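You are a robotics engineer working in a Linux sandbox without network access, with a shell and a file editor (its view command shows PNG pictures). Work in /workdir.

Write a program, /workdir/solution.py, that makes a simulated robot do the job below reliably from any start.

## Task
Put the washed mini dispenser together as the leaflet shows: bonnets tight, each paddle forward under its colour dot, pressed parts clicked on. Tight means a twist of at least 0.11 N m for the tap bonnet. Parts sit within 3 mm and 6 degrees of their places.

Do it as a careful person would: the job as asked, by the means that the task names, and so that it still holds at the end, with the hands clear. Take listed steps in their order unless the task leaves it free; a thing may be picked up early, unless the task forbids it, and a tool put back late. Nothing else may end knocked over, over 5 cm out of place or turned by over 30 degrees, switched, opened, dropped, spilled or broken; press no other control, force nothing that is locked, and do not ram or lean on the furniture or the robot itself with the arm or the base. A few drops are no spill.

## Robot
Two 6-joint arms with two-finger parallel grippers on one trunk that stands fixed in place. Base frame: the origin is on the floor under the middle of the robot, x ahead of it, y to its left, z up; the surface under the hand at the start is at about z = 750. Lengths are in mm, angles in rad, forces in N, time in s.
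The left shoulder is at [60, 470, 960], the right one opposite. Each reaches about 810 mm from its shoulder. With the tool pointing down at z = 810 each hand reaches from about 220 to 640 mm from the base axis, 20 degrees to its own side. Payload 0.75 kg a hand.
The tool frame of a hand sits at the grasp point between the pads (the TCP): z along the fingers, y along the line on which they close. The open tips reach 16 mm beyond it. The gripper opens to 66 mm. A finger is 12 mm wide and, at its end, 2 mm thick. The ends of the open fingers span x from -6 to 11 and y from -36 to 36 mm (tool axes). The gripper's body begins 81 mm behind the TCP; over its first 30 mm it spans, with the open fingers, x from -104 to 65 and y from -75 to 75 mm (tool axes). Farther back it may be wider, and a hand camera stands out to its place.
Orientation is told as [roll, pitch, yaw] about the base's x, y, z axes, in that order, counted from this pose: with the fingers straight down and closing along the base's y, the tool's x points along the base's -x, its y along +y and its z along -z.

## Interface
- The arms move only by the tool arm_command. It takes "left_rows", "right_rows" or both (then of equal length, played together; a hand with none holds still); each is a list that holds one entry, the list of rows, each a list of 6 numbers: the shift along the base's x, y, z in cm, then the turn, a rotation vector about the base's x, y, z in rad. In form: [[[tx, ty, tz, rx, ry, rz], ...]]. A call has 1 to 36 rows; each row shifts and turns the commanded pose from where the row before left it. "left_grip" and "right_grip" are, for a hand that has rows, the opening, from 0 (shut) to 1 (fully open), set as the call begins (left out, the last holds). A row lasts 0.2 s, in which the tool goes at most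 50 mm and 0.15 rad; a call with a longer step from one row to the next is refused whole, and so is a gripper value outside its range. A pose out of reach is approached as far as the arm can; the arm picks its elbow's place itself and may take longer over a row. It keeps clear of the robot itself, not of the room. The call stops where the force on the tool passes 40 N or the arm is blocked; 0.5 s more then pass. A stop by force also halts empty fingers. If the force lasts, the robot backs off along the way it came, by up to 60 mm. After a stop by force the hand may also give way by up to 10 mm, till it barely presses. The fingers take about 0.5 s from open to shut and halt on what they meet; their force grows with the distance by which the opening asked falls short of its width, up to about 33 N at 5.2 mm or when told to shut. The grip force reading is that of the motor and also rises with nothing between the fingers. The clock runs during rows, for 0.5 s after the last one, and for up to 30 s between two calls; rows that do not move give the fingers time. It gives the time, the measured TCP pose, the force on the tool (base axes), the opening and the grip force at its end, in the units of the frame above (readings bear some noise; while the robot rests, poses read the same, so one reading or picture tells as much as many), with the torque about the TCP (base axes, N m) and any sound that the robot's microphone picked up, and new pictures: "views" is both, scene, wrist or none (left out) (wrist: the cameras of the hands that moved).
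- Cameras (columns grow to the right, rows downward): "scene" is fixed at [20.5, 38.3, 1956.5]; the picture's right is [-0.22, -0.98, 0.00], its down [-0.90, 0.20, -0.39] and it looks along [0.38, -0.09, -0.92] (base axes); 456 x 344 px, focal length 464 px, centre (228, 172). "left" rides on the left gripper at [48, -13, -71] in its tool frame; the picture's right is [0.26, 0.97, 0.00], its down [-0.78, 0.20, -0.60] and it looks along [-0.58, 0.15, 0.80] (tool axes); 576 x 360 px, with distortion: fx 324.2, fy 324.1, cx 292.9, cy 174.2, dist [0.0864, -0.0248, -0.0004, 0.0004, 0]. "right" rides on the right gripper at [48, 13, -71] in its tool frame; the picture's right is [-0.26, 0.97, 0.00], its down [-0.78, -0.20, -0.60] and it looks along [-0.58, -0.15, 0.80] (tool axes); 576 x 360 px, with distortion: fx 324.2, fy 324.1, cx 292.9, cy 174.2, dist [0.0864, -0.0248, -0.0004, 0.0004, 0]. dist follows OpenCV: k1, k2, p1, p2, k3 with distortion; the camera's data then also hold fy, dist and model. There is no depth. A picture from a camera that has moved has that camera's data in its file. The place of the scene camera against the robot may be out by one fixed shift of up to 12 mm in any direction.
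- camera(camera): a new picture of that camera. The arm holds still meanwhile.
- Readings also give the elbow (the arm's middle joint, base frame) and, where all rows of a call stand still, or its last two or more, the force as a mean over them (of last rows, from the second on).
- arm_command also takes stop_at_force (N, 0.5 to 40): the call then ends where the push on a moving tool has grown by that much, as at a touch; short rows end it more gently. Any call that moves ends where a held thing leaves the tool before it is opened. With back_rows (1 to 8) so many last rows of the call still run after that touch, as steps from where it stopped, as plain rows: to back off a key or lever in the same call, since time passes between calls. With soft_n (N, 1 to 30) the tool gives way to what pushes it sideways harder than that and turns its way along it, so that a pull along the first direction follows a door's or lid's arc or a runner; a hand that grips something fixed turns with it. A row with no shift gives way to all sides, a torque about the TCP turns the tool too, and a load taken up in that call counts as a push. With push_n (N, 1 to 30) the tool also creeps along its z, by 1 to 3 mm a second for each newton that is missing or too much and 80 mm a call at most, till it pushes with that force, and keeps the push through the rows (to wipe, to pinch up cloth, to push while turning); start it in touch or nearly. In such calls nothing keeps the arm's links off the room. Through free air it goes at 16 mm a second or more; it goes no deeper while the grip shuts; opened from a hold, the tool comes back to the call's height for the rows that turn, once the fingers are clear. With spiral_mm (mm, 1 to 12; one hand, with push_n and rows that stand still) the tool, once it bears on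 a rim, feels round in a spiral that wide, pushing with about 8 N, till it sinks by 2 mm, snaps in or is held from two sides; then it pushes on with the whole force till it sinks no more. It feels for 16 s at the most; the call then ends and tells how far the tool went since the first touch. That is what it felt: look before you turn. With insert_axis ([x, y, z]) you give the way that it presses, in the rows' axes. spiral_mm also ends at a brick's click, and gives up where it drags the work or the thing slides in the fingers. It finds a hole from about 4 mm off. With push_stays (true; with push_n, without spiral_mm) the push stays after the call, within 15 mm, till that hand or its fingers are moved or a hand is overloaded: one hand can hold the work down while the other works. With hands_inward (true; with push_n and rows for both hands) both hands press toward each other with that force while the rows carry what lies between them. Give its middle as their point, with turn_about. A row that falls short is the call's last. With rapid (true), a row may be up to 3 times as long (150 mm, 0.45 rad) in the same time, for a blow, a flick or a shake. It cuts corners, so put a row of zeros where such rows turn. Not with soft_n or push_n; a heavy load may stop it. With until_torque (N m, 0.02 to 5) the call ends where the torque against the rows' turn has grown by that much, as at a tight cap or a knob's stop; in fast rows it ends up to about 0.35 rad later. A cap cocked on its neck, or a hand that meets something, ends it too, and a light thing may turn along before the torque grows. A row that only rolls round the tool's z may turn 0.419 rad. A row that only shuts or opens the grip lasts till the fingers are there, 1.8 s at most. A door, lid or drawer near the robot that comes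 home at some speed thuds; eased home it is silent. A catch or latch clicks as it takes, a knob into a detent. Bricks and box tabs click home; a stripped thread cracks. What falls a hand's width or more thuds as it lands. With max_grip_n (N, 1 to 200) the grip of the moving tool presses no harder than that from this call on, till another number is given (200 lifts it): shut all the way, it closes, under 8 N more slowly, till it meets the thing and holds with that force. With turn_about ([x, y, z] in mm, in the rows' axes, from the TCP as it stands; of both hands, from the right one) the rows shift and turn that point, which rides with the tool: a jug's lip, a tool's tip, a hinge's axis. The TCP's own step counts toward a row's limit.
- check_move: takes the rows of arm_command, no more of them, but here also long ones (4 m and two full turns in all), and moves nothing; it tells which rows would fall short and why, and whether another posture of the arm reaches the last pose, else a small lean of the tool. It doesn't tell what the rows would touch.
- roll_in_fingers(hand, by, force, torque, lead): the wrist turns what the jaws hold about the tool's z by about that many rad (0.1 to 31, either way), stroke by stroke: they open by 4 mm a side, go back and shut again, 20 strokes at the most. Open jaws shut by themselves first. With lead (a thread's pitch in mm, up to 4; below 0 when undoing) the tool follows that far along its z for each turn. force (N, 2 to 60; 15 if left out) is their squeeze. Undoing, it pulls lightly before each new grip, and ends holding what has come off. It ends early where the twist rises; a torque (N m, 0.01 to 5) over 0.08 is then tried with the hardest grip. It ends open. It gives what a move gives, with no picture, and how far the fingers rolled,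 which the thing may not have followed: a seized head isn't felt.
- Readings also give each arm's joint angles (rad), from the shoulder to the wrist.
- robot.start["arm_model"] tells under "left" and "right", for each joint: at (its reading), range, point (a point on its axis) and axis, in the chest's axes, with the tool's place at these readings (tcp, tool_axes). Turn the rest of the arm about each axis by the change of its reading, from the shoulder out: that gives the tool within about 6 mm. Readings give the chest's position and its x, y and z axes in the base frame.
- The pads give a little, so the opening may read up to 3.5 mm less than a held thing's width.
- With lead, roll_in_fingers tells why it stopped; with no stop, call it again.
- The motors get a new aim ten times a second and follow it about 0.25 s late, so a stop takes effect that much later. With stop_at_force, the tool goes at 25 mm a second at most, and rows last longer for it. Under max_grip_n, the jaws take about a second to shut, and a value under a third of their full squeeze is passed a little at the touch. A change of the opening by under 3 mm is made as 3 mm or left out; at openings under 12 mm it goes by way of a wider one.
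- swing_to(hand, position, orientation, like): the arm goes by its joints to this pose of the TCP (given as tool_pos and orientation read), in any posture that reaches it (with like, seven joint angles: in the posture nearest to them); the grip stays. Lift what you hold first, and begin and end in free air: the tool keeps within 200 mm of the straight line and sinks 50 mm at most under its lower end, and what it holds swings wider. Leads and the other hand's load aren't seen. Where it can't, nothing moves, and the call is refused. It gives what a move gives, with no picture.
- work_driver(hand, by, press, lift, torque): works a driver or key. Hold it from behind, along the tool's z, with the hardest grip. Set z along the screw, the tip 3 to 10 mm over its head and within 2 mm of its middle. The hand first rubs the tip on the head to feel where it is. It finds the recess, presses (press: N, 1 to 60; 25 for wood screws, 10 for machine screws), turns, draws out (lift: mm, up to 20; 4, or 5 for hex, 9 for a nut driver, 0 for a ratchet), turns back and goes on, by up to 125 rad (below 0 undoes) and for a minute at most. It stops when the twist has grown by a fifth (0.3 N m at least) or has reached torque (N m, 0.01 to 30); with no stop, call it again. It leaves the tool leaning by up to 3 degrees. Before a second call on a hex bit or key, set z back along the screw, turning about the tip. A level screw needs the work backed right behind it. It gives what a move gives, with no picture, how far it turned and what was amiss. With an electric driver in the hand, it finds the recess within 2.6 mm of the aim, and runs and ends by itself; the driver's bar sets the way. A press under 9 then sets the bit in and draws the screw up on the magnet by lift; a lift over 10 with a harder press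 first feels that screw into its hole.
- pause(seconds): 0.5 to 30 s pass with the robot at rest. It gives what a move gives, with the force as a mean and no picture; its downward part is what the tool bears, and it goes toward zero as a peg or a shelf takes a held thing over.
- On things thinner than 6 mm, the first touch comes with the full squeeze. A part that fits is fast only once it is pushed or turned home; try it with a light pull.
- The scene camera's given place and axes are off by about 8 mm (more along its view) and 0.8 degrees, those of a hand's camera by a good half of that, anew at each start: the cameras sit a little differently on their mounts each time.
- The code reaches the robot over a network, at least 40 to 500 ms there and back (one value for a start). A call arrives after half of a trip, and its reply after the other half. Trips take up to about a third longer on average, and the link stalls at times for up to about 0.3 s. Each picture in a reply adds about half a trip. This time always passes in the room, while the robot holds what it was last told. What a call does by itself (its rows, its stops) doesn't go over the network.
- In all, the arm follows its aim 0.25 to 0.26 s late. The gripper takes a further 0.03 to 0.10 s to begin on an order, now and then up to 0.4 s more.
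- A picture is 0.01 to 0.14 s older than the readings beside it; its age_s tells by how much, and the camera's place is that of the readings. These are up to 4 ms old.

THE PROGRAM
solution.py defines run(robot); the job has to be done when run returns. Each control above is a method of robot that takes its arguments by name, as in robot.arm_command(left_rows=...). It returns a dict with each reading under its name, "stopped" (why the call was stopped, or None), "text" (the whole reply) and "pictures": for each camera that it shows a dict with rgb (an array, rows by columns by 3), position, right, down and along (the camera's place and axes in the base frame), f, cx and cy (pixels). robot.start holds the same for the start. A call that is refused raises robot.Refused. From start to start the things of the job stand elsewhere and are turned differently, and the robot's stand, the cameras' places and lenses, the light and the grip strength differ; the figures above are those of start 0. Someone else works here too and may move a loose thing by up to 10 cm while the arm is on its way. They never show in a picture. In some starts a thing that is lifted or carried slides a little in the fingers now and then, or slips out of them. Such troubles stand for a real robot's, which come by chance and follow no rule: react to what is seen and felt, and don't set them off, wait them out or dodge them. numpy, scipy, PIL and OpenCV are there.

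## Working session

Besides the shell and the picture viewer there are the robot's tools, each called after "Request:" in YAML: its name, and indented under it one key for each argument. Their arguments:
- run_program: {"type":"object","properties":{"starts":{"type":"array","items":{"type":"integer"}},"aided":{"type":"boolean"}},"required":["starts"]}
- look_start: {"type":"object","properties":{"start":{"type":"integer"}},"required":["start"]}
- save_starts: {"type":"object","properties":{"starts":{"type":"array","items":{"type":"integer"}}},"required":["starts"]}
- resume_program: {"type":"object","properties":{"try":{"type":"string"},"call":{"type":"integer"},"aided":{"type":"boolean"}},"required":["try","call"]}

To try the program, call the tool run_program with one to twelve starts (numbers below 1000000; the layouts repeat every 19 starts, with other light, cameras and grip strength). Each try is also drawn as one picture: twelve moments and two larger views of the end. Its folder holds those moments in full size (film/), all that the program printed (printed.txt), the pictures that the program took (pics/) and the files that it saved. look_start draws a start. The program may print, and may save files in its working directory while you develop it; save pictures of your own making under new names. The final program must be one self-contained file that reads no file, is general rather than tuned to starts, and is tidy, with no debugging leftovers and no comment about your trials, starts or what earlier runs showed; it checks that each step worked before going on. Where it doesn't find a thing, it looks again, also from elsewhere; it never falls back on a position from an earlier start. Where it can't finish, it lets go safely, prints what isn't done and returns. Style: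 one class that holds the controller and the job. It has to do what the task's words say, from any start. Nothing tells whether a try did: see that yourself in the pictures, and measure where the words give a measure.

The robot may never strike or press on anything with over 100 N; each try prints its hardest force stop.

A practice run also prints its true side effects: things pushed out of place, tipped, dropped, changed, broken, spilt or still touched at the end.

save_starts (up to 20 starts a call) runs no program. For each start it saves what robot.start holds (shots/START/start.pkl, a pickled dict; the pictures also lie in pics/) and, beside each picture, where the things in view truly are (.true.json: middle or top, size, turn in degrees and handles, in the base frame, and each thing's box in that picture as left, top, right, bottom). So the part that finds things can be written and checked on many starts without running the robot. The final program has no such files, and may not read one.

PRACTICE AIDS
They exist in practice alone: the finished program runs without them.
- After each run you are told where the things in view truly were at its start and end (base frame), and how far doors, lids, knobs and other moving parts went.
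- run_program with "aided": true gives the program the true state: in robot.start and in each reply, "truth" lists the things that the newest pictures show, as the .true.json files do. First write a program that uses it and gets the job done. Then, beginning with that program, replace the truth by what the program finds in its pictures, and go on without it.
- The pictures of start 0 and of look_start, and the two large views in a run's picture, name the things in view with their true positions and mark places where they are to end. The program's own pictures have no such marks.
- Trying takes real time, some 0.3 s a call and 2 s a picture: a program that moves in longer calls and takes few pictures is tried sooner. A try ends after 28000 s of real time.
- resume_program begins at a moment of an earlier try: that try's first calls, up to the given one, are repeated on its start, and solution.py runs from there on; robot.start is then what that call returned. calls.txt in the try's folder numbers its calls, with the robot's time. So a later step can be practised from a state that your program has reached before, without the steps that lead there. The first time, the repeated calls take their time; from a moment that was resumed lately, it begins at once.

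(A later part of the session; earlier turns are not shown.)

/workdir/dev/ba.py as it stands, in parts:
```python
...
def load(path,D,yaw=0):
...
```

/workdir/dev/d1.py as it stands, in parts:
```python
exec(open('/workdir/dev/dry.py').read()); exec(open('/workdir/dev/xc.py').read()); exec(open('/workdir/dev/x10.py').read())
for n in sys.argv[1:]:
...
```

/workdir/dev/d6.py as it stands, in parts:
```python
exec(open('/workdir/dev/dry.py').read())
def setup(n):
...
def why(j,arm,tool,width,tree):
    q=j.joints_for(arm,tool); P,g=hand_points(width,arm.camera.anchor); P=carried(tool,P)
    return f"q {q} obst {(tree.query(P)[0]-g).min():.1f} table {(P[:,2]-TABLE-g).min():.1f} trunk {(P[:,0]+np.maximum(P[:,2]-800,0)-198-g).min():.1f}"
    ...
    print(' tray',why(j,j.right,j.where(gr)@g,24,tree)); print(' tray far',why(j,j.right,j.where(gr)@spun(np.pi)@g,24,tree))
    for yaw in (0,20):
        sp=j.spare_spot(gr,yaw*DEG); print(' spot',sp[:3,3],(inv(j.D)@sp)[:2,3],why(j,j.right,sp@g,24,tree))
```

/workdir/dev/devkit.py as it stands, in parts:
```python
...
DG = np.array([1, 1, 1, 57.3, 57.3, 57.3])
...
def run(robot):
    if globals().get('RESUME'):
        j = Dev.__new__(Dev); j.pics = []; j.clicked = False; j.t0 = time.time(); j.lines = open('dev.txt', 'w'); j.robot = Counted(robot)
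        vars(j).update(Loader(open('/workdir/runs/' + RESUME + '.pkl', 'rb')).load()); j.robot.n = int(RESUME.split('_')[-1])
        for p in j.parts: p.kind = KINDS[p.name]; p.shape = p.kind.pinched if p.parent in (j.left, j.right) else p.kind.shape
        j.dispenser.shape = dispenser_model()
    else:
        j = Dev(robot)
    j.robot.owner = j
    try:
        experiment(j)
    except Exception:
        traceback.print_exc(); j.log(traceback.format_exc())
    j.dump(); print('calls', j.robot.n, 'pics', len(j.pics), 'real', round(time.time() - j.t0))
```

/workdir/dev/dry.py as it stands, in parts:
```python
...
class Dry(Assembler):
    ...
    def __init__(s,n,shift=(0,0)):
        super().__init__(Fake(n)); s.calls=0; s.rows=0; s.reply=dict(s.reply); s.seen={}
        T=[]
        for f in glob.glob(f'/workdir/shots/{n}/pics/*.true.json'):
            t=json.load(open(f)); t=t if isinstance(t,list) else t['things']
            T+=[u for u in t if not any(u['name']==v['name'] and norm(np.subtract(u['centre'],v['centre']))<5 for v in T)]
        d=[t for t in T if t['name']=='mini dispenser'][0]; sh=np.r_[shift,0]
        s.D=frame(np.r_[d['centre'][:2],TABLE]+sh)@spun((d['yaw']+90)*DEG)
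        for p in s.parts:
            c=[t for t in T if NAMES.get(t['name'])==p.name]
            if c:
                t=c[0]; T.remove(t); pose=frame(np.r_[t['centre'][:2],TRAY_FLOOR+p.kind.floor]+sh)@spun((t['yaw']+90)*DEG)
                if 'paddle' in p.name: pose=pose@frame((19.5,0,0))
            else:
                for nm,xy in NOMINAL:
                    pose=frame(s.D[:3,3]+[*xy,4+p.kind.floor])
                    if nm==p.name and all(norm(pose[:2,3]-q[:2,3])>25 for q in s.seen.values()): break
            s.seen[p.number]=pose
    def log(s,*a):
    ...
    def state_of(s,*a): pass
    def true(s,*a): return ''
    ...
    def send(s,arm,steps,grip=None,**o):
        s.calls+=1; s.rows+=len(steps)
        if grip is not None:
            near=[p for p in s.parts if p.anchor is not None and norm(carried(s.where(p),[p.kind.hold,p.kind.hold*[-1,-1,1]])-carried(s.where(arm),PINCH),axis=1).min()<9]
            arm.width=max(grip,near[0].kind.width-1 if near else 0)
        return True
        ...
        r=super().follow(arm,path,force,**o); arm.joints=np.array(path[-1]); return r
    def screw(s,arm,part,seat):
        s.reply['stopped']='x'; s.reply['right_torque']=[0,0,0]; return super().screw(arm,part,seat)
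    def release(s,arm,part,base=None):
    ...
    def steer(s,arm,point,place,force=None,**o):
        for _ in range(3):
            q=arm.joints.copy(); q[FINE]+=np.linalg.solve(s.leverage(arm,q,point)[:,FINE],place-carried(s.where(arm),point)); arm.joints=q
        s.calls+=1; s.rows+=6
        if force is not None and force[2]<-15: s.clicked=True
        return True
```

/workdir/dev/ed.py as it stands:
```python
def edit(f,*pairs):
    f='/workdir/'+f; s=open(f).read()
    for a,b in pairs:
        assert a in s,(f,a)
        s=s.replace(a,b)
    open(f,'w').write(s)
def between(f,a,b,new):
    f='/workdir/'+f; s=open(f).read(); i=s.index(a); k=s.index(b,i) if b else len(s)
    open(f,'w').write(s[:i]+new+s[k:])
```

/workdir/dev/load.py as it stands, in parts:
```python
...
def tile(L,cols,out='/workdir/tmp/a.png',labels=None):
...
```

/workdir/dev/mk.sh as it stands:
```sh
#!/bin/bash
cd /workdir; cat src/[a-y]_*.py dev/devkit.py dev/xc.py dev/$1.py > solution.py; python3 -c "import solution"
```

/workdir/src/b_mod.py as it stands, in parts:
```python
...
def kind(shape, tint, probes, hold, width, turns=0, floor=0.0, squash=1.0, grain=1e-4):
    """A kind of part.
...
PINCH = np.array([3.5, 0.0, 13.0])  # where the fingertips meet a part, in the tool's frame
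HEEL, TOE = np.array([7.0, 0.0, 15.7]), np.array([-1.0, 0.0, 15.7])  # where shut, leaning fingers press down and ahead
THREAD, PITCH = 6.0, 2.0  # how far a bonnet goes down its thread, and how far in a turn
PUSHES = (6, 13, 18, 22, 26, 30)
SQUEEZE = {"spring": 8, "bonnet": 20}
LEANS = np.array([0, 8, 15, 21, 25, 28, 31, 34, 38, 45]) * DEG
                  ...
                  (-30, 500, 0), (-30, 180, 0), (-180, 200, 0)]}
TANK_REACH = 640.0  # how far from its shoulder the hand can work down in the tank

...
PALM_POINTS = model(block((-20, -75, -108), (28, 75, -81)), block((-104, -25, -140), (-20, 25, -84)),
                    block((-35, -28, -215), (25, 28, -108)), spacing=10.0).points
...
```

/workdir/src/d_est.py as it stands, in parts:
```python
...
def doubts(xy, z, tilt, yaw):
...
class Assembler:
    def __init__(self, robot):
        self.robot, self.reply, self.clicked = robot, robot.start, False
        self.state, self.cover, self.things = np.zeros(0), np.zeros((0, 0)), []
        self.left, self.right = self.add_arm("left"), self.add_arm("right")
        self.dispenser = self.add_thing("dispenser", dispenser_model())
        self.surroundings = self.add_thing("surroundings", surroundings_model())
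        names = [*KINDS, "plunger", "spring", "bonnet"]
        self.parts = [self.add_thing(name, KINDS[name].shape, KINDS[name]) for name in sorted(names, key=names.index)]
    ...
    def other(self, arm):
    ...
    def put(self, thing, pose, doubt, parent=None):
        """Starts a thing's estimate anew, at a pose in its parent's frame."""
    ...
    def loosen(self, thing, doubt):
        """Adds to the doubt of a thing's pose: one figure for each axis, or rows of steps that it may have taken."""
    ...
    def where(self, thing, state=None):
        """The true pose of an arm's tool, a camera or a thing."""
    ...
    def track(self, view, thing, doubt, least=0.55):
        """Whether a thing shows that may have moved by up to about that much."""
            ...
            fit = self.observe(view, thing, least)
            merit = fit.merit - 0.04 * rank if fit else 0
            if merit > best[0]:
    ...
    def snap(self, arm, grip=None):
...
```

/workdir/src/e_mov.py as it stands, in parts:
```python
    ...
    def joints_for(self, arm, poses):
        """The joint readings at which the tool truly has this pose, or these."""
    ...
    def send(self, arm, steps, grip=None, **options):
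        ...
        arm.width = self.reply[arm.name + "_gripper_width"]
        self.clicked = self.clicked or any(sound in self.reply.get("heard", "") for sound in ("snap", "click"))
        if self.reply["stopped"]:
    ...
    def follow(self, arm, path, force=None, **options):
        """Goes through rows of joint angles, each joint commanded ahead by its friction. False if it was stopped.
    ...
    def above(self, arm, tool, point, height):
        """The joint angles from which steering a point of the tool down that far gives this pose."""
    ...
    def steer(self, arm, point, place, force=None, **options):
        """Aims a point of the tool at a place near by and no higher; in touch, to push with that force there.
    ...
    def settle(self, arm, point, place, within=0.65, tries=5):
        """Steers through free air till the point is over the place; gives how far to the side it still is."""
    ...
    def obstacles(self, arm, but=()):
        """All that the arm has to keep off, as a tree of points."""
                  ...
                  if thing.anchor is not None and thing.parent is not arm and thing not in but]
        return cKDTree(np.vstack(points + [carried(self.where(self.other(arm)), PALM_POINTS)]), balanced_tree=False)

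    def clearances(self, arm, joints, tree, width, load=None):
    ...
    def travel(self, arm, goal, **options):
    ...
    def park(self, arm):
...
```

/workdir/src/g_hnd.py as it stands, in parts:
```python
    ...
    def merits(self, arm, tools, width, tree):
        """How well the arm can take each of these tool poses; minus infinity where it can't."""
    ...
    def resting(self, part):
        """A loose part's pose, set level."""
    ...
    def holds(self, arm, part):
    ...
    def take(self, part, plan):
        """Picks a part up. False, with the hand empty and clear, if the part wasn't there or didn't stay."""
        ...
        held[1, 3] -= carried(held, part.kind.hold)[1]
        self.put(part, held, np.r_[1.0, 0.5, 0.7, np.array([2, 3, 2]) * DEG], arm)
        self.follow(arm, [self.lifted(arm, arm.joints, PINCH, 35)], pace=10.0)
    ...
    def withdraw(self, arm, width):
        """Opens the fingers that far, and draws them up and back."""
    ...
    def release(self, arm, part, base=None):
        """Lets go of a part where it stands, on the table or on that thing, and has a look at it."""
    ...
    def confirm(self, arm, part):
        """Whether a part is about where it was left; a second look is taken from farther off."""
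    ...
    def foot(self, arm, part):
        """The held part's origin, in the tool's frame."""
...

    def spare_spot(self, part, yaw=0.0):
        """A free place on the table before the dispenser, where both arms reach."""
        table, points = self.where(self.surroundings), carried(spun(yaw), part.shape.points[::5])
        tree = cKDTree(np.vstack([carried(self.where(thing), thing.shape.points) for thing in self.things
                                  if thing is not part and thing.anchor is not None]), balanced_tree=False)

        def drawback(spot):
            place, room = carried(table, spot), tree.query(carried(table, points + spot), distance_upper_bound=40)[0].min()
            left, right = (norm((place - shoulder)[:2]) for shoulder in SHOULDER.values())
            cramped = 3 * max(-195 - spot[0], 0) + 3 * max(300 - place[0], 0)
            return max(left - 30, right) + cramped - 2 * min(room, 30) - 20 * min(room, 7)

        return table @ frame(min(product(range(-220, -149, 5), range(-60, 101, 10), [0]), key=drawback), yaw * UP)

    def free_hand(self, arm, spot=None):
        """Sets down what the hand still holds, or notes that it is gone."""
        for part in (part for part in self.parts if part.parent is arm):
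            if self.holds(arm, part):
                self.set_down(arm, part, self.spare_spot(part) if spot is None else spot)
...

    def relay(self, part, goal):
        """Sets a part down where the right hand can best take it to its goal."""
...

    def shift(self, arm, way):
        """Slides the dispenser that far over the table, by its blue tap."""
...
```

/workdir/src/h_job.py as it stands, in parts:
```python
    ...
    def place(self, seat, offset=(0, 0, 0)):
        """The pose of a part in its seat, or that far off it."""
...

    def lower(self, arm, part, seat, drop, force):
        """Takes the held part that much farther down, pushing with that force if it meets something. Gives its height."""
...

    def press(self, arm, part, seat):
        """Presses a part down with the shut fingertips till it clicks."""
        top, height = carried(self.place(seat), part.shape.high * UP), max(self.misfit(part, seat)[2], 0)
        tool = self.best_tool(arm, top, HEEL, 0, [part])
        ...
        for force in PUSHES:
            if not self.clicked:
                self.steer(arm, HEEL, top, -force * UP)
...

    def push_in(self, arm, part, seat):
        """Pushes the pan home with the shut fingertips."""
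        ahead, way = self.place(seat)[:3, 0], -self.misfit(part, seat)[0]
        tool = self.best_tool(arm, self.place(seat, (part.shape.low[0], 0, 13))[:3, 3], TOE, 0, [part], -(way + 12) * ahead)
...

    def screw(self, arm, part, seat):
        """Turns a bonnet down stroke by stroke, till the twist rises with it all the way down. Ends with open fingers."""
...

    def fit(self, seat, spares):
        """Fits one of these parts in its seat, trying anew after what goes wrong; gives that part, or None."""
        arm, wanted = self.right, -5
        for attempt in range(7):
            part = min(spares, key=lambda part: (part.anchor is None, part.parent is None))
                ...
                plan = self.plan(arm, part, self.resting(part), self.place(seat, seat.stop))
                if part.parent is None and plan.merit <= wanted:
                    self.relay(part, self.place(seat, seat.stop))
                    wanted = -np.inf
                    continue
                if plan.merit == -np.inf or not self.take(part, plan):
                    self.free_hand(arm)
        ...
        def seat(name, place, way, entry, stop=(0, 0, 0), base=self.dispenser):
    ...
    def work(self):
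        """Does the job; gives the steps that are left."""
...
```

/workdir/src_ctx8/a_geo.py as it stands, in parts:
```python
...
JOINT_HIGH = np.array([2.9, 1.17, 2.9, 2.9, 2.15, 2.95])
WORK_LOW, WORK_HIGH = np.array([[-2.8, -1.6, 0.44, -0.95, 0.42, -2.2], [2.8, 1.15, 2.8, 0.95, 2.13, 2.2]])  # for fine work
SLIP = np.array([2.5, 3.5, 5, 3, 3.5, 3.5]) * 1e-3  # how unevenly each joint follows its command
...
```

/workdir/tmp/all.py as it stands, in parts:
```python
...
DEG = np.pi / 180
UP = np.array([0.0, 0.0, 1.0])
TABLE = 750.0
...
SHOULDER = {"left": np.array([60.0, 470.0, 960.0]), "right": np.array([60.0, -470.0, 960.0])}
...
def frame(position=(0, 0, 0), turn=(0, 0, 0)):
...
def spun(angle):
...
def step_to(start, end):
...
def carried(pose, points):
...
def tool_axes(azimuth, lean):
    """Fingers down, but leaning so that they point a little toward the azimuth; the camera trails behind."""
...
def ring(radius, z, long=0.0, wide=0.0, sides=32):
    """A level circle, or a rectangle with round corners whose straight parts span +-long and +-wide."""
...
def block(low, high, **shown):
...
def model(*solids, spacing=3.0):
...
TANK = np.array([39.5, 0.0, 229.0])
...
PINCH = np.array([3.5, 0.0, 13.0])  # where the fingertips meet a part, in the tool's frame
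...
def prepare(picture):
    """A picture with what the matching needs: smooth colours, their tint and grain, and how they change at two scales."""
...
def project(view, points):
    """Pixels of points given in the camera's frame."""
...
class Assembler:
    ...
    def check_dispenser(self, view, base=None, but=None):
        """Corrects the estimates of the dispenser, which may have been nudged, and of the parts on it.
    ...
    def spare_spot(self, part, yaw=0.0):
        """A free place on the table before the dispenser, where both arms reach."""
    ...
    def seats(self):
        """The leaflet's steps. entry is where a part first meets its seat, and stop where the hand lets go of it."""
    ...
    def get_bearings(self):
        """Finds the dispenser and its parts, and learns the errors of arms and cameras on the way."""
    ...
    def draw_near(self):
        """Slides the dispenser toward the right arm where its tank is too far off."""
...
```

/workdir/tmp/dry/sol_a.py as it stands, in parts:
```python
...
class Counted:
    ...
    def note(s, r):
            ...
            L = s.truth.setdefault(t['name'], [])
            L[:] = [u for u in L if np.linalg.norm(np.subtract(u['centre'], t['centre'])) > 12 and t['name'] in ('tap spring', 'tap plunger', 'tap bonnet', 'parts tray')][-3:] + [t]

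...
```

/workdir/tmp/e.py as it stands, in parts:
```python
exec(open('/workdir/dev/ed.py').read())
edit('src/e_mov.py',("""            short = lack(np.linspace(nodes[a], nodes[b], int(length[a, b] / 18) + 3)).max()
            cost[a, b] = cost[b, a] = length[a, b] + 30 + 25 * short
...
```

```bash
cd /workdir; python3 - <<'E'
exec(open('/workdir/dev/ed.py').read())
edit('src/d_est.py',("merit = fit.merit - 0.04 * rank if fit else 0","merit = fit.merit - 0.55 * rank / np.sqrt(fit.count) if fit else 0"),
 ("self.robot, self.reply, self.clicked = robot","self.robot, self.reply, self.fast = robot"))
edit('src/e_mov.py',("self.clicked = self.clicked or any","self.fast = self.fast or any"))
edit('src/g_hnd.py',("np.array([2, 3, 2]) * DEG], arm)","np.array([1.5, 1, 1.5]) * DEG], arm)"))
edit('src/b_mod.py',("HEEL, TOE =","HUB = np.array([1.0, 0.0, 13.0])  # the same for a part that they turn\nHEEL, TOE ="))
between('src/h_job.py','    def lower(','    def press(','''    def lower(self, arm, part, seat, drop, force, aside=0):
        """Takes the held part that much farther down, pushing with that force if it meets something. Gives its height."""
        offset = np.r_[seat.stop[:2], max(self.misfit(part, seat)[2] - drop, seat.stop[2])]
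        self.steer(arm, self.foot(arm, part), self.place(seat, offset + aside)[:3, 3], -force * UP)
        self.state_of(f'lower {drop} {force} {aside}', arm, part, seat)
        return self.misfit(part, seat)[2] - seat.stop[2]

    def insert(self, arm, part, seat):
        """Takes the held part from its seat's entry to where the hand lets go. On the rim it feels round for the way in."""
        rim = 2.2 if seat.way == "screw" else max(3.5, 0.5 * (seat.entry - seat.stop)[2])
        force, height, asides = 0, self.misfit(part, seat)[2] - seat.stop[2], list(ring(3, 0, sides=6))
        while height > 2 and force < 8 and self.holds(arm, part):
            before, height = height, self.lower(arm, part, seat, 8, force)
            while force and asides and height > max(before - 1, rim):
                height = self.lower(arm, part, seat, 8, 2, asides.pop())
            force += 2.5 * (before - height < 2)
        return height < rim and self.holds(arm, part)

''')
between('src/h_job.py','    def screw(','    def fit(','''    def best_stroke(self, part, seat):
        """The arm, and the tool's poses in a bonnet's frame, for a long stroke with little lean and a well bent elbow."""
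        choices, angles = [], np.arange(64, -65, -8) * DEG
        for arm in (self.right, self.left):
            tree = self.obstacles(arm, but=[part, self.other(arm)])
            for lean in LEANS:
                tools = np.array([frame(part.kind.hold) @ tool_axes(angle, lean) @ frame(-HUB) for angle in angles])
                able = self.merits(arm, self.place(seat) @ tools, part.kind.width + 10, tree) > -np.inf
                able &= self.joints_for(arm, self.place(seat, seat.stop) @ tools)[:, 2] > 0.58 + 0.5 * lean
                runs = np.cumsum(~able)
                stroke = tools[able & (runs == np.bincount(runs, able).argmax())]
                choices.append((min(len(stroke), 10) + len(stroke) / 10 - 7 * lean - (arm is self.left), arm, stroke))
        self.log('strokes', [(c[1].name[0], len(c[2]), round(float(c[0]), 1)) for c in choices])
        return max(choices, key=lambda choice: choice[0])[1:]

    def screw(self, part, seat):
        """Turns a bonnet down stroke by stroke, till it has gone its whole thread and twice resists the twist."""
        arm, stroke = self.best_stroke(part, seat)
        width, height, resisted = part.kind.width + 10, self.misfit(part, seat)[2], 0
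        lead = PITCH * norm(step_to(stroke[0], stroke[len(stroke) // 2])[3:]) / (len(stroke) // 2) * (len(stroke) - 1) / (2 * np.pi)

        def tools():
            return self.place(seat, max(height, 0) * UP) @ stroke

        if not ((arm is self.right or self.park(self.right)) and self.travel(arm, self.above(arm, tools()[0], HUB, 25), grip=width)):
            return
        for count in range(int(2.2 * THREAD / lead)):
            if resisted or count % 3 == 0:
                view = self.snap(arm)
                self.check_dispenser(view, but=part)
                if not self.track(view, part, doubts(1, 4, 1, 0)):
                    break
                self.log('bonnet', self.misfit(part, seat) * DG)
                self.fast = resisted > 1 and height < 0
                if self.fast:
                    break
            if not count:
                self.settle(arm, HUB, carried(tools()[0], HUB), within=1.0, tries=3)
            self.follow(arm, self.joints_for(arm, tools()), force=-3 * UP, grip=0, wait=4, max_grip_n=SQUEEZE["bonnet"], until_torque=0.22)
            resists = bool(self.reply["stopped"]) or self.reply[arm.name + "_torque"][2] > 0.2
            self.state_of(f'stroke {count} {height:.1f} {self.reply[arm.name + "_torque"]} {self.true("bonnet", self.place(seat)[:3, 3])} {self.true("disp")}', arm)
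            cocked = resists and height > THREAD / 2
            height, resisted = height - lead * (not cocked), (resisted + 1) * resists
            self.loosen(self.dispenser, doubts(0.5, 0, 0, 0.2))
            self.put(part, seat.pose @ frame(max(height, 0) * UP), doubts(0.2, 1, 0.5, 0.1), seat.base)
            self.follow(arm, self.joints_for(arm, tools()[-2::-1]), grip=0 if cocked else width, wait=2, rest=1)
        self.withdraw(arm, width)
        self.park(self.left)

    def secure(self, arm, part, seat):
        """Lets go of an inserted part, and makes it fast in its own way. False if that didn't work."""
        self.fast = False
        for force in PUSHES if seat.way == "press" and not seat.stop[2] else ():
            if not self.fast:
                self.lower(arm, part, seat, 3, force)
        if not self.release(arm, part, seat.base):
            return False
        self.log('let go', self.misfit(part, seat) * DG, self.true(part.name, self.where(part)[:3, 3]))
        for _ in range(2):
            astray = (np.abs(self.misfit(part, seat)) > [40 if seat.way == "slide" else 5, 5, 12, 0.15, 0.15, 0.07]).any()
            if seat.way == "lay" or astray or self.seated(part, seat):
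                break
            {"press": self.press, "slide": self.push_in, "screw": self.screw}[seat.way](part, seat)
            if not self.confirm(arm, part):
                return False
        return self.seated(part, seat)

    def seated(self, part, seat):
        """Whether a part shows in its seat. A click or a rising twist is needed where due, and vouches for the last millimetres."""
        misfit, due = self.misfit(part, seat), seat.way in ("press", "screw")
        self.log('misfit', part.name, misfit * DG, self.true(part.name, self.where(part)[:3, 3]), self.true('disp'))
        slack = 2 if seat.way == "press" or part.name == "spring" else 1
        return ((self.fast or not due) and norm(misfit[:3]) < 2.8 * slack
                and norm(misfit[3:5]) < 5 * slack * DEG and abs(misfit[5]) < 4.5 * DEG)

''')
edit('src/h_job.py',
('''    def press(self, arm, part, seat):
        """Presses a part down with the shut fingertips till it clicks."""
        top, height =''','''    def press(self, part, seat):
        """Presses a part down with the shut fingertips till it clicks."""
        arm = self.right
        top, height ='''),("if not self.clicked:","if not self.fast:"),
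('''    def push_in(self, arm, part, seat):
        """Pushes the pan home with the shut fingertips."""
        ahead, way = self''','''    def push_in(self, part, seat):
        """Pushes the pan home with the shut fingertips."""
        arm, ahead, way = self.right, self'''),
("choices, angles = [], np.arange(64, -65, -8) * DEG","choices, angles = [], np.arange(8, -9, -1) * STROKE_STEP"),
("lead = PITCH * norm(step_to(stroke[0], stroke[len(stroke) // 2])[3:]) / (len(stroke) // 2) * (len(stroke) - 1) / (2 * np.pi)",
 "lead = PITCH * (len(stroke) - 1) * STROKE_STEP / (2 * np.pi)"))
edit('src/b_mod.py',("PUSHES =","STROKE_STEP = 8 * DEG\nPUSHES ="))
edit('src/e_mov.py',('''        return cKDTree(np.vstack(points + [carried(self.where(self.other(arm)), PALM_POINTS)]), balanced_tree=False)
''','''        if self.other(arm) not in but:
            points.append(carried(self.where(self.other(arm)), PALM_POINTS))
        return cKDTree(np.vstack(points), balanced_tree=False)
'''))
edit('dev/devkit.py',("j.clicked = False","j.fast = False"))
edit('dev/dry.py',("s.clicked=True","s.fast=True"),
("""    def screw(s,arm,part,seat):
        s.reply['stopped']='x'; s.reply['right_torque']=[0,0,0]; return super().screw(arm,part,seat)""",
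"""    def screw(s,part,seat):
        s.reply['stopped']=None; s.reply['right_torque']=s.reply['left_torque']=[0,0,0]; s.part=(part,seat); super().screw(part,seat); s.part=None"""),
("        s.calls+=1; s.rows+=len(steps)\n","        s.calls+=1; s.rows+=len(steps)\n        if 'until_torque' in o: s.reply['stopped']='x' if s.misfit(*s.part)[2]<0.01 else None\n"))
E
grep -n clicked src/*.py; for n in 3 12; do python3 dev/d1.py $n > tmp/dry/$n.txt 2>&1 & done; wait; grep -h "strokes\|FINISHED\|FAILED\|total\|Error" tmp/dry/3.txt tmp/dry/12.txt
```

```text
    strokes [('r', 0, 0.0), ('r', 0, -1.0), ('r', 1, -0.7), ('r', 6, 4.0), ('r', 6, 3.5), ('r', 7, 4.3), ('r', 7, 3.9), ('r', 7, 3.5), ('r', 8, 4.2), ('r', 6, 1.1), ('l', 11, 10.1), ('l', 17, 9.7), ('l', 17, 8.9), ('l', 16, 8.0), ('l', 15, 7.4), ('l', 15, 7.1), ('l', 15, 6.7), ('l', 14, 6.2), ('l', 14, 5.8), ('l', 9, 3.4)]
    strokes [('r', 12, 11.2), ('r', 17, 10.7), ('r', 16, 9.8), ('r', 15, 8.9), ('r', 14, 8.3), ('r', 14, 8.0), ('r', 13, 7.5), ('r', 13, 7.1), ('r', 13, 6.7), ('r', 8, 3.3), ('l', 0, -1.0), ('l', 0, -2.0), ('l', 6, 3.8), ('l', 8, 5.2), ('l', 8, 4.7), ('l', 9, 5.5), ('l', 9, 5.1), ('l', 9, 4.7), ('l', 9, 4.3), ('l', 6, 0.1)]
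    FINISHED
total 533 5304 55.197914361953735
    FAILED 1
total 100 898 27.909823417663574
```

```bash
cd /workdir; python3 - <<'E'
exec(open('/workdir/dev/ed.py').read())
between('src/h_job.py','    def screw(','    def secure(','''    def screw(self, part, seat):
        """Turns a bonnet down stroke by stroke, till it has gone its whole thread and twice resists the twist."""
        arm, stroke = self.best_stroke(part, seat)
        width, height, resisted = part.kind.width + 10, min(self.misfit(part, seat)[2], THREAD), 0

        def tools():
            return self.place(seat, max(height, 0) * UP) @ stroke

        if not ((arm is self.right or self.park(self.right)) and self.travel(arm, self.above(arm, tools()[0], HUB, 25), grip=width)):
            return
        for count in range(int(40 / (len(stroke) * STROKE_STEP))):
            if resisted or count % 3 == 0:
                view = self.snap(arm)
                self.check_dispenser(view, but=part)
                if not self.track(view, part, doubts(1, 4, 1, 0)):
                    break
                self.log('bonnet', self.misfit(part, seat) * DG)
                self.fast = resisted > 1 and height < 1
                if self.fast:
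                    break
            if not count:
                self.settle(arm, HUB, carried(tools()[0], HUB), within=1.0, tries=3)
            path = self.joints_for(arm, tools())
            self.follow(arm, path, force=-3 * UP, grip=0, wait=4, max_grip_n=SQUEEZE["bonnet"], until_torque=0.22)
            resists = bool(self.reply["stopped"]) or self.reply[arm.name + "_torque"][2] > 0.2
            self.state_of(f'stroke {count} {height:.1f} {self.reply[arm.name + "_torque"]} {self.true("bonnet", self.place(seat)[:3, 3])} {self.true("disp")}', arm)
            went, cocked = norm(path - arm.joints, axis=1).argmin(), resists and height > THREAD / 2
            height, resisted = height - (not cocked) * PITCH * went * STROKE_STEP / (2 * np.pi), (resisted + 1) * resists
            self.loosen(self.dispenser, doubts(0.5, 0, 0, 0.2))
            self.put(part, seat.pose @ frame(max(height, 0) * UP), doubts(0.2, 1, 0.5, 0.1), seat.base)
            self.follow(arm, path[max(went - 1, 0)::-1], grip=0 if cocked else width, wait=2, rest=1)
        self.withdraw(arm, width)
        self.park(self.left)

''')
E
grep -v "route [0-9]\|CHECK" tmp/dry/12.txt | tail -22 | cut -c1-150
```

```text
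    plan right collar None
    plan right collar lean 25 here -6.0 there 0.7 q [ 0.73  0.79  0.7   0.05  1.22 -0.11]
    plan left collar None
    plan right collar None
    plan right collar None
    plan right collar lean 25 here -6.0 there 0.7 q [ 0.73  0.79  0.7   0.05  1.22 -0.11]
    plan left collar None
    plan right collar None
    plan right collar None
    plan right collar lean 25 here -6.0 there 0.7 q [ 0.73  0.79  0.7   0.05  1.22 -0.11]
    plan left collar None
    plan right collar None
    plan right collar None
    plan right collar lean 25 here -6.0 there 0.7 q [ 0.73  0.79  0.7   0.05  1.22 -0.11]
    plan left collar None
    plan right collar None
    plan right collar None
    plan right collar lean 25 here -6.0 there 0.7 q [ 0.73  0.79  0.7   0.05  1.22 -0.11]
    plan left collar None
    plan right collar None
    FAILED 1
total 100 898 27.909823417663574
```

```bash
cd /workdir; cat > dev/d7.py <<'E'
exec(open('/workdir/dev/dry.py').read())
for n in sys.argv[1:]:
    j=Dry(int(n)); j.get_bearings(); j.draw_near(); S=j.seats(); c=j.parts[1]; print(n,j.where(j.dispenser)[:3,3],j.D[:3,3])
    j.put(j.parts[0],S[0].pose,np.ones(6),j.dispenser)
    sp=j.spare_spot(c); print('spot',sp[:3,3],(inv(j.D)@sp)[:3,3],'collar',j.where(c)[:3,3])
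    for arm in (j.left,j.right):
      tree=j.obstacles(arm,[c])
      for lean in LEANS[:7]:
        g=frame(c.kind.hold)@tool_axes(0,lean)@frame(-PINCH); sp_=np.array([spun(a) for a in np.linspace(0,2*np.pi,24,endpoint=False)])
        own=c.shape.points[(norm(c.shape.points-c.kind.hold,axis=1)>17)&(c.shape.points[:,2]>c.kind.hold[2]-3)]
        print(arm.name,round(lean/DEG),'spot',j.merits(arm,sp@sp_@g,27,tree).max().round(1),'spot own',j.merits(arm,sp@sp_@g,35,cKDTree(np.vstack([tree.data,carried(sp,own)]))).max().round(1),'tray',j.merits(arm,j.where(c)@sp_@g,35,cKDTree(np.vstack([tree.data,carried(j.where(c),own)]))).max().round(1))
E
python3 dev/d7.py 12; grep "plan\|STEP" tmp/dry/12.txt | head -12 | cut -c1-120
```

```text
12 [490.15 -37.06 750.  ] [557.  -5. 750.]
spot [362.27 -15.21 750.  ] [-195.    0.    0.] collar [450. 260. 754.]
left 0 spot -inf spot own -inf tray 4.0
left 8 spot -inf spot own -inf tray 3.1
left 15 spot -inf spot own -inf tray 2.5
left 21 spot -inf spot own -inf tray 2.2
left 25 spot -4.1 spot own -4.1 tray 2.1
left 28 spot -inf spot own -inf tray 0.9
left 31 spot -inf spot own -inf tray -1.2
right 0 spot -inf spot own -inf tray -inf
right 8 spot -inf spot own -inf tray -inf
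right 15 spot -inf spot own -inf tray -inf
right 21 spot -inf spot own -inf tray -inf
right 25 spot -6.0 spot own -6.0 tray -inf
right 28 spot -inf spot own -inf tray -inf
right 31 spot -inf spot own -inf tray -inf
    STEP 0 baffle
    plan right baffle None
    plan right baffle lean 25 here 3.0 there 1.3 q [ 0.73  0.78  0.78  0.05  1.15 -0.11]
    plan left baffle lean 21 here 3.6 there 2.5 q [-1.09  0.58  1.71  0.49  0.76 -1.48]
    plan right baffle None
    plan right baffle lean 25 here 3.0 there 1.3 q [ 0.73  0.78  0.78  0.05  1.15 -0.11]
    STEP 1 collar
    plan right collar None
    plan right collar lean 25 here -6.0 there 0.7 q [ 0.73  0.79  0.7   0.05  1.22 -0.11]
    plan left collar lean 25 here 2.1 there -4.1 q [-1.02  0.73  1.48  0.02  0.49 -0.04]
    plan right collar None
    plan right collar None
```

```bash
cd /workdir; cat > dev/d8.py <<'E'
exec(open('/workdir/dev/dry.py').read())
for n in range(19):
    T=[]
    for f in glob.glob(f'/workdir/shots/{n}/pics/*.true.json'):
        t=json.load(open(f)); t=t if isinstance(t,list) else t['things']; T+=t
    d=[t for t in T if t['name']=='mini dispenser'][0]; D=frame(np.r_[d['centre'][:2],TABLE])@spun((d['yaw']+90)*DEG)
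    tr={tuple(t['centre']):t for t in T if t['name']=='parts tray'}
    print(n,d['centre'][:2],d['yaw']+90,'beyond',round(norm((carried(D,TANK)-SHOULDER['right'])[:2])-640),[(np.subtract(c,[*d['centre'][:2],0])[:2].tolist(),t['size'],t['yaw']) for c,t in sorted(tr.items(),key=lambda k:k[0][1])])
E
python3 dev/d8.py | sed 's/\.0//g'
```

```text
0 [501, -90] 0 beyond -27 [([-46, 295], [290, 300, 12], -90)]
1 [564, -151] 4 beyond -8 [([-51, 304], [290, 300, 12], -89)]
2 [471, 5] -2 beyond 14 [([-54, -289], [290, 300, 12], -94), ([-66, 300], [290, 300, 12], -90)]
3 [466, -3] -4 beyond 3 [([-61, -282], [290, 300, 12], -90)]
4 [554, -144] 1 beyond -14 [([-39, -278], [290, 300, 12], -88)]
5 [468, -156] 6 beyond -91 []
6 [600, -40] 0 beyond 82 [([-45, 295], [290, 300, 12], -90)]
7 [459, -53] 3 beyond -33 [([-47, -284], [290, 300, 12], -93), ([-20, 310], [290, 300, 12], -86)]
8 [551, 10] 0 beyond 75 [([-46, -295], [290, 300, 12], -90)]
9 [464, -97] -1 beyond -61 [([-60, 302], [290, 300, 12], -89)]
10 [459, 1] 4 beyond 5 [([-54, -285], [290, 300, 12], -89)]
11 [451, -90] 0 beyond -66 [([-36, -286], [290, 300, 12], -92)]
12 [557, -5] 3 beyond 71 [([-52, -280], [290, 300, 12], -90)]
13 [510, -156] -3 beyond -60 [([-55, -279], [290, 300, 12], -90)]
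14 [550, -90] 0 beyond 12 [([-45, 295], [290, 300, 12], -90)]
15 [463, -161] 5 beyond -98 []
16 [451, -40] 0 beyond -32 [([-40, -286], [290, 300, 12], -91), ([-41, 295], [290, 300, 12], -79)]
17 [466, 1] 1 beyond 9 [([-56, -273], [290, 300, 12], -92)]
18 [500, -40] 0 beyond 4 [([-49, -310], [290, 300, 12], -85), ([-42, 293], [290, 300, 12], -87)]
```

```bash
cd /workdir; cat > dev/t22.py <<'E'
# survey pictures rectified on the tray's rim level, in the tray's true frame
exec(open('/workdir/dev/load.py').read())
L=[];lab=[]
for a in sys.argv[1:]:
    run,i=a.split(':'); log=pickle.load(open(f'runs/{run}/log.pkl','rb')); p=log['pics'][int(i)]; v=prepare(p['pic'])
    t=[t for t in p['truth'] if t['name']=='parts tray']; t=min(t,key=lambda t:abs(t['centre'][1]-p['cam'][1,3]))
    T=inv(p['cam'])@frame((*t['centre'][:2],762),(0,0,(t['yaw']+90)*DEG))
    xx,yy=np.mgrid[170:-170:-0.8,170:-170:-0.8]
    u=project(v,carried(T,np.stack([xx,yy,0*xx],-1).reshape(-1,3))).reshape(*yy.shape,2).astype(np.float32)
    im=cv2.remap(v.rgb,u,None,cv2.INTER_CUBIC); im=(255*np.clip(im/np.percentile(im,99.7),0,1)).astype(np.uint8)
    for x,y in ring(0,0,150,145,sides=4)[:,:2]: cv2.drawMarker(im,(int((170-y)/.8),int((170-x)/.8)),(255,0,0),0,14)
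    L.append(im); lab.append(a)
tile(L,3,labels=lab)
E
python3 dev/t22.py 021_start3:7 021_start3:8 021_start3:9 021_start3:13 021_start3:14 021_start6:16
```

```text
(no output)
```

View /workdir/tmp/a.png

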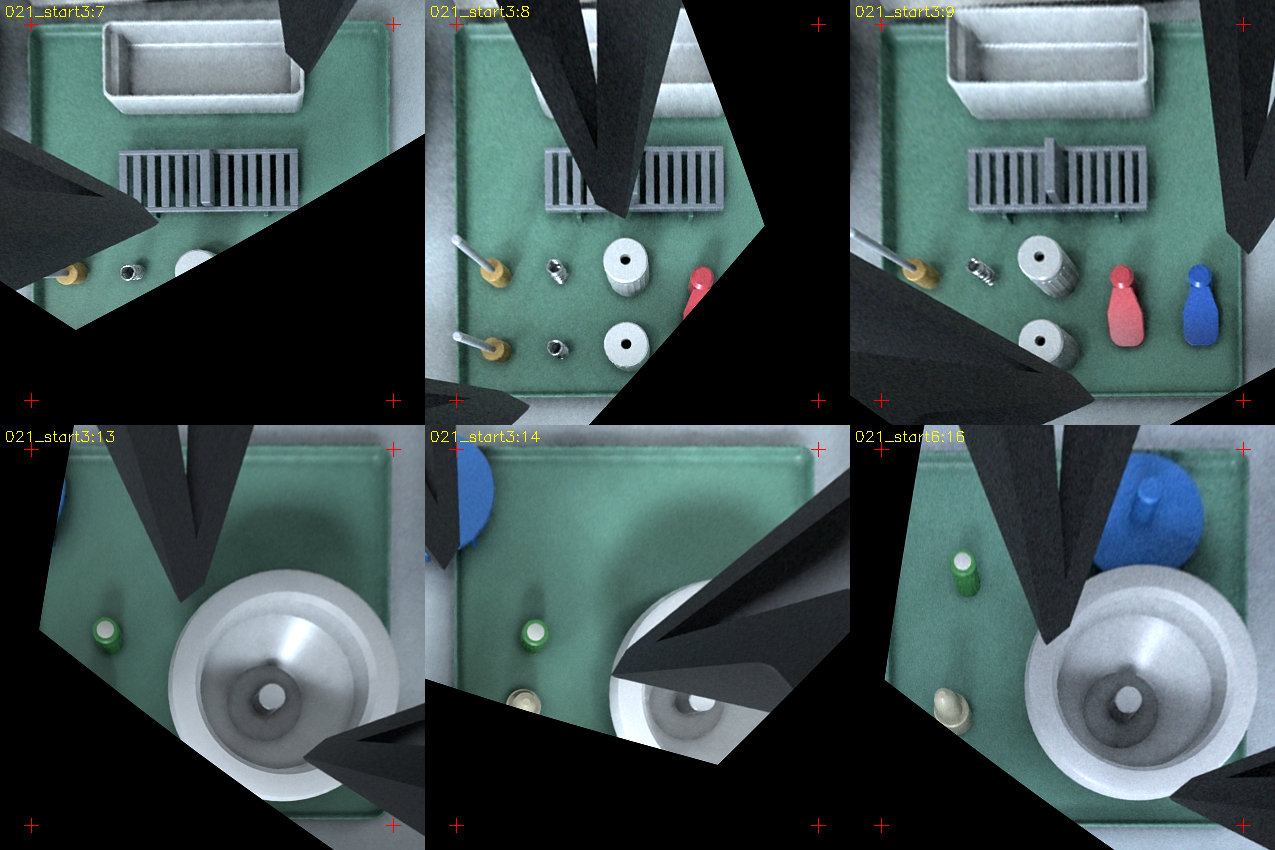

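```bash
cd /workdir; python3 - <<'E'
exec(open('/workdir/dev/ed.py').read())
edit('src/b_mod.py',("TANK_REACH =","TRAYS = model(block((-200, 143, 0), (110, 450, 12)), block((-205, -440, 0), (105, -128, 12)), spacing=6.0).points\nTANK_REACH ="))
between('src/g_hnd.py','    def spare_spot(','    def free_hand(','''    def spare_spot(self, part, yaw=0.0):
        """A free place on the table before the dispenser and between the trays, where both arms reach."""
        table, points = self.where(self.surroundings), carried(spun(yaw), part.shape.points[::5])
        taken = [carried(self.where(thing), thing.shape.points) for thing in self.things
                 if thing is not part and thing.anchor is not None]
        tree = cKDTree(np.vstack([*taken, carried(table, TRAYS)]), balanced_tree=False)

        def drawback(spot):
            place, room = carried(table, spot), tree.query(carried(table, points + spot), distance_upper_bound=40)[0].min()
            left, right = (norm((place - shoulder)[:2]) for shoulder in SHOULDER.values())
            cramped = 3 * max(-195 - spot[0], 0) + 3 * max(300 - place[0], 0)
            return max(left - 30, right) + cramped - 2 * min(room, 30) - 100 * min(room, 7)

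        spot = min(product(range(-220, -149, 5), range(-60, 111, 10), [0]), key=drawback)
        self.log('spot', part.name, spot, round(tree.query(carried(table, points + spot))[0].min()))
        return table @ frame(spot, yaw * UP)

''')
E
cat > dev/dall.sh <<'E'
#!/bin/bash
# dry runs of these layouts, two at a time
cd /workdir; echo "$@" | tr ' ' '\n' | xargs -P2 -I{} sh -c 'timeout 500 python3 dev/d1.py {} > tmp/dry/{}.txt 2>&1'
for n in "$@"; do echo $n $(grep -m1 "FAILED\|FINISHED\|Error" tmp/dry/$n.txt) $(tail -1 tmp/dry/$n.txt | cut -c1-15) $(grep " spot " tmp/dry/$n.txt | grep -v grille | cut -c10- | tr -d ' ' ) G $(grep "plan right grille" tmp/dry/$n.txt | tail -1 | cut -c23-50); done
E
chmod +x dev/dall.sh; dev/dall.sh 6 8 12 13 15 5 16 1
```

```text
6 FINISHED total 578 5659 baffle(-220,100,0)5 collar(-220,100,0)6 spike(-195,90,0)26 filter(-195,90,0)30 pan(-195,20,0)18 pan(-195,20,0)7 pan(-210,20,0)11 pan(-220,20,0)12 G lean 28 here -1.0 there 2.6
8 FINISHED total 553 5538 baffle(-220,100,0)5 collar(-220,100,0)6 spike(-220,-30,0)9 filter(-215,-30,0)7 redpaddle(-195,-30,0)38 redpaddle(-195,-30,0)38 redpaddle(-195,-30,0)38 redpaddle(-195,-30,0)38 G lean 28 here -1.1 there 2.5
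12 FINISHED total 558 5424 baffle(-220,100,0)5 collar(-220,100,0)6 spike(-195,100,0)30 filter(-195,100,0)33 redpaddle(-195,0,0)38 redpaddle(-195,0,0)38 redpaddle(-195,0,0)38 redpaddle(-195,0,0)38 G lean 28 here -1.1 there 2.6
13 FINISHED total 489 4621 baffle(-195,70,0)25 spike(-195,100,0)30 filter(-195,100,0)33 G lean 28 here -2.4 there 0.6
15 FAILED 5 total 193 1514 baffle(-180,90,0)9 spike(-150,110,0)20 filter(-150,110,0)23 G None
5 FAILED 5 total 192 1492 baffle(-180,90,0)9 spike(-155,110,0)20 filter(-155,110,0)23 G None
16 FINISHED total 511 5008 baffle(-180,20,0)12 collar(-175,20,0)9 spike(-155,20,0)16 filter(-155,20,0)20 G lean 28 here -1.3 there 2.3
1 FINISHED total 488 4619 baffle(-195,70,0)25 spike(-195,100,0)30 filter(-195,100,0)33 G lean 28 here -3.9 there -0.0
```

```bash
cd /workdir; sed -i 's/P,g=hand_points(width,arm.camera.anchor); P=carried(tool,P)/P=hand_points(width); g=np.interp(P[:,2],[-80,-10],[4,1.5]); P=carried(tool,P)/; s/-198-g/-218-g/; s/for yaw in (0,20)/for yaw in (-20,-10,0,10)/' dev/d6.py; python3 dev/d6.py 5 15; grep -A12 "STEP 5" tmp/dry/15.txt; grep "plan right pan\|plan right red" tmp/dry/6.txt tmp/dry/8.txt | cut -c1-120
```

```text
== 5 [ 468. -156.  750.] 6.0 grille [ 427. -435.  762.] 0.0
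 dest q [ 0.95  0.4   2.06 -0.84  0.49  1.57] obst 5.4 table 29.6 trunk 126.3
 tray q [ 0.14  0.24  2.46 -2.16  0.08  2.28] obst 23.8 table 15.6 trunk 162.9
 tray far q [ 0.07  0.71  1.51  0.03  1.4  -3.08] obst 63.0 table 15.6 trunk 216.3
 spot [ 292.66 -114.1   750.  ] [-170.   60.] q [ 1.26  0.56  1.89 -0.71  0.8   2.03] obst 27.0 table 3.6 trunk 6.6
 spot [ 297.63 -113.58  750.  ] [-165.   60.] q [ 1.24  0.52  1.96 -0.79  0.69  1.94] obst 23.3 table 3.6 trunk 21.1
 spot [ 302.6  -113.05  750.  ] [-160.   60.] q [ 1.2   0.49  2.03 -0.88  0.57  1.84] obst 17.9 table 3.6 trunk 24.9
 spot [ 292.66 -114.1   750.  ] [-170.   60.] q [ 1.2   0.45  2.11 -0.99  0.47  1.79] obst 23.5 table 3.6 trunk 4.8
== 15 [ 463. -161.  750.] 5.0 grille [ 436. -453.  762.] -3.0
 dest q [ 0.96  0.39  2.08 -0.86  0.5   1.6 ] obst 5.4 table 29.6 trunk 121.4
 tray q [ 0.09  0.26  2.43 -1.98  0.07  2.11] obst 24.3 table 15.6 trunk 170.3
 tray far q [ 0.02  0.73  1.47  0.04  1.43 -3.08] obst 63.4 table 15.6 trunk 224.5
 spot [ 288.42 -116.04  750.  ] [-170.   60.] q [ 1.26  0.55  1.89 -0.71  0.81  2.05] obst 27.0 table 3.6 trunk 1.4
 spot [ 293.4  -115.61  750.  ] [-165.   60.] q [ 1.25  0.52  1.97 -0.79  0.7   1.96] obst 23.3 table 3.6 trunk 16.3
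 spot [ 298.38 -115.17  750.  ] [-160.   60.] q [ 1.22  0.49  2.03 -0.88  0.58  1.87] obst 17.9 table 3.6 trunk 21.3
 spot [ 288.42 -116.04  750.  ] [-170.   60.] q [ 1.21  0.44  2.12 -0.98  0.48  1.82] obst 23.5 table 3.6 trunk 1.4
    STEP 5 grille
    plan right grille None
    spot grille (-160, 60, 0) 10
    plan right grille lean 28 here -0.5 there -1.0 q [ 0.96  0.39  2.08 -0.86  0.5   1.6 ]
    spot grille (-170, 60, 0) 11
    plan right grille None
    spot grille (-180, 60, 0) 11
    plan right grille None
    spot grille (-185, 60, 0) 8
    plan right grille None
    plan left grille None
    plan right grille None
    plan right grille None
tmp/dry/6.txt:    plan right pan None
tmp/dry/6.txt:    plan right pan lean 0 here 3.0 there 2.1 q [ 0.85  0.96  0.93  0.    1.26 -0.72]
tmp/dry/6.txt:    plan right pan lean 0 here 3.2 there 2.1 q [ 0.85  0.96  0.93  0.    1.26 -0.72]
tmp/dry/6.txt:    plan right pan lean 0 here 3.3 there 2.1 q [ 0.85  0.96  0.93  0.    1.26 -0.72]
tmp/dry/6.txt:    plan right pan lean 0 here 3.2 there 2.1 q [ 0.85  0.96  0.93  0.    1.26 -0.72]
tmp/dry/6.txt:    plan right pan lean 15 here -1.2 there 2.9 q [ 0.88  0.77  1.35  0.29  0.9  -1.2 ]
tmp/dry/6.txt:    plan right pan lean 0 here 3.3 there 2.1 q [ 0.85  0.96  0.93  0.    1.26 -0.72]
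tmp/dry/6.txt:    plan right red paddle lean 21 here -3.5 there -0.4 q [ 0.81  0.85  0.58  0.09  1.35 -0.25]
tmp/dry/8.txt:    plan right pan lean 0 here 2.3 there 1.4 q [ 0.97  1.01  0.83  0.    1.3  -0.6 ]
tmp/dry/8.txt:    plan right red paddle lean 21 here -5.7 there -1.2 q [ 0.93  0.91  0.46  0.04  1.4  -0.12]
tmp/dry/8.txt:    plan right red paddle lean 38 here 1.8 there -2.0 q [ 1.12  0.94  0.52 -0.6   1.39  1.14]
tmp/dry/8.txt:    plan right red paddle lean 25 here 0.0 there -2.0 q [ 1.03  0.93  0.44 -0.27  1.42  0.67]
tmp/dry/8.txt:    plan right red paddle lean 25 here -0.6 there -2.0 q [ 1.03  0.93  0.44 -0.27  1.42  0.67]
tmp/dry/8.txt:    plan right red paddle lean 34 here -5.8 there 3.3 q [ 0.92  0.64  1.04  0.09  0.88 -0.17]
tmp/dry/8.txt:    plan right red paddle lean 0 here -1.9 there 2.6 q [ 0.98  0.86  1.16 -0.    1.12  2.03]
tmp/dry/8.txt:    plan right red paddle lean 28 here -0.2 there -0.7 q [ 1.04  0.85  0.62 -0.32  1.3   0.72]
```

```bash
cd /workdir; python3 - <<'E'
exec(open('/workdir/dev/ed.py').read())
edit('src/a_geo.py',("0.42, -2.2], [2.8, 1.15, 2.8, 0.95, 2.13, 2.2]]","0.42, -2.6], [2.8, 1.15, 2.8, 0.95, 2.13, 2.6]]"))
between('src/g_hnd.py','    def relay(','    def shift(','''    def relay(self, part, goal, direct):
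        """Sets a part down where the right hand can take it to its goal with more than that merit. False if it can't."""
        spots = [self.spare_spot(part, yaw * DEG) for yaw in ((-10, 0, 15, 30) if part.kind.turns else [0])]
        merit, spot = max(((self.plan(self.right, part, spot, goal).merit, spot) for spot in spots), key=lambda pair: pair[0])
        plan = max((self.plan(arm, part, self.resting(part), spot) for arm in (self.left, self.right)), key=lambda plan: plan.merit)
        if merit <= direct + 3 or plan.merit == -np.inf or not self.park(self.other(plan.arm)):
            return False
        self.take(part, plan)
        self.free_hand(plan.arm, spot)
        self.park(self.left)
        return True

''')
edit('src/h_job.py',('''                if part.parent is None and plan.merit <= wanted:
                    self.relay(part, self.place(seat, seat.stop))
                    wanted = -np.inf
                    continue
''','''                if part.parent is None and plan.merit < -5 and self.relay(part, self.place(seat, seat.stop), plan.merit):
                    continue
'''),("        arm, wanted = self.right, -5\n","        arm = self.right\n"))
E
dev/dall.sh 15 5 8 3; dev/xr.sh 030_start3/cp_405 10; sed -i 's/for attempt in range(7)/for attempt in range(2)/' solution.py
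```

```text
15 FINISHED total 490 4645 baffle(-180,90,0)9 spike(-150,110,0)20 filter(-150,110,0)23 G lean 28 here -2.2 there -1.0
5 FINISHED total 488 4624 baffle(-180,90,0)9 spike(-155,110,0)20 filter(-155,110,0)23 G lean 28 here -2.3 there -1.1
8 FINISHED total 553 5540 baffle(-220,100,0)5 collar(-220,100,0)6 spike(-220,-30,0)9 filter(-215,-30,0)7 redpaddle(-195,-30,0)38 redpaddle(-195,-30,0)38 redpaddle(-195,-30,0)38 redpaddle(-195,-30,0)38 G lean 28 here -1.1 there 2.5
3 FINISHED total 523 5047 baffle(-180,-30,0)12 collar(-175,-30,0)10 spike(-165,-20,0)26 filter(-165,-20,0)30 redpaddle(-165,-20,0)31 redpaddle(-165,-20,0)31 redpaddle(-165,-20,0)31 redpaddle(-165,-20,0)31 G lean 28 here -1.2 there 2.4
```

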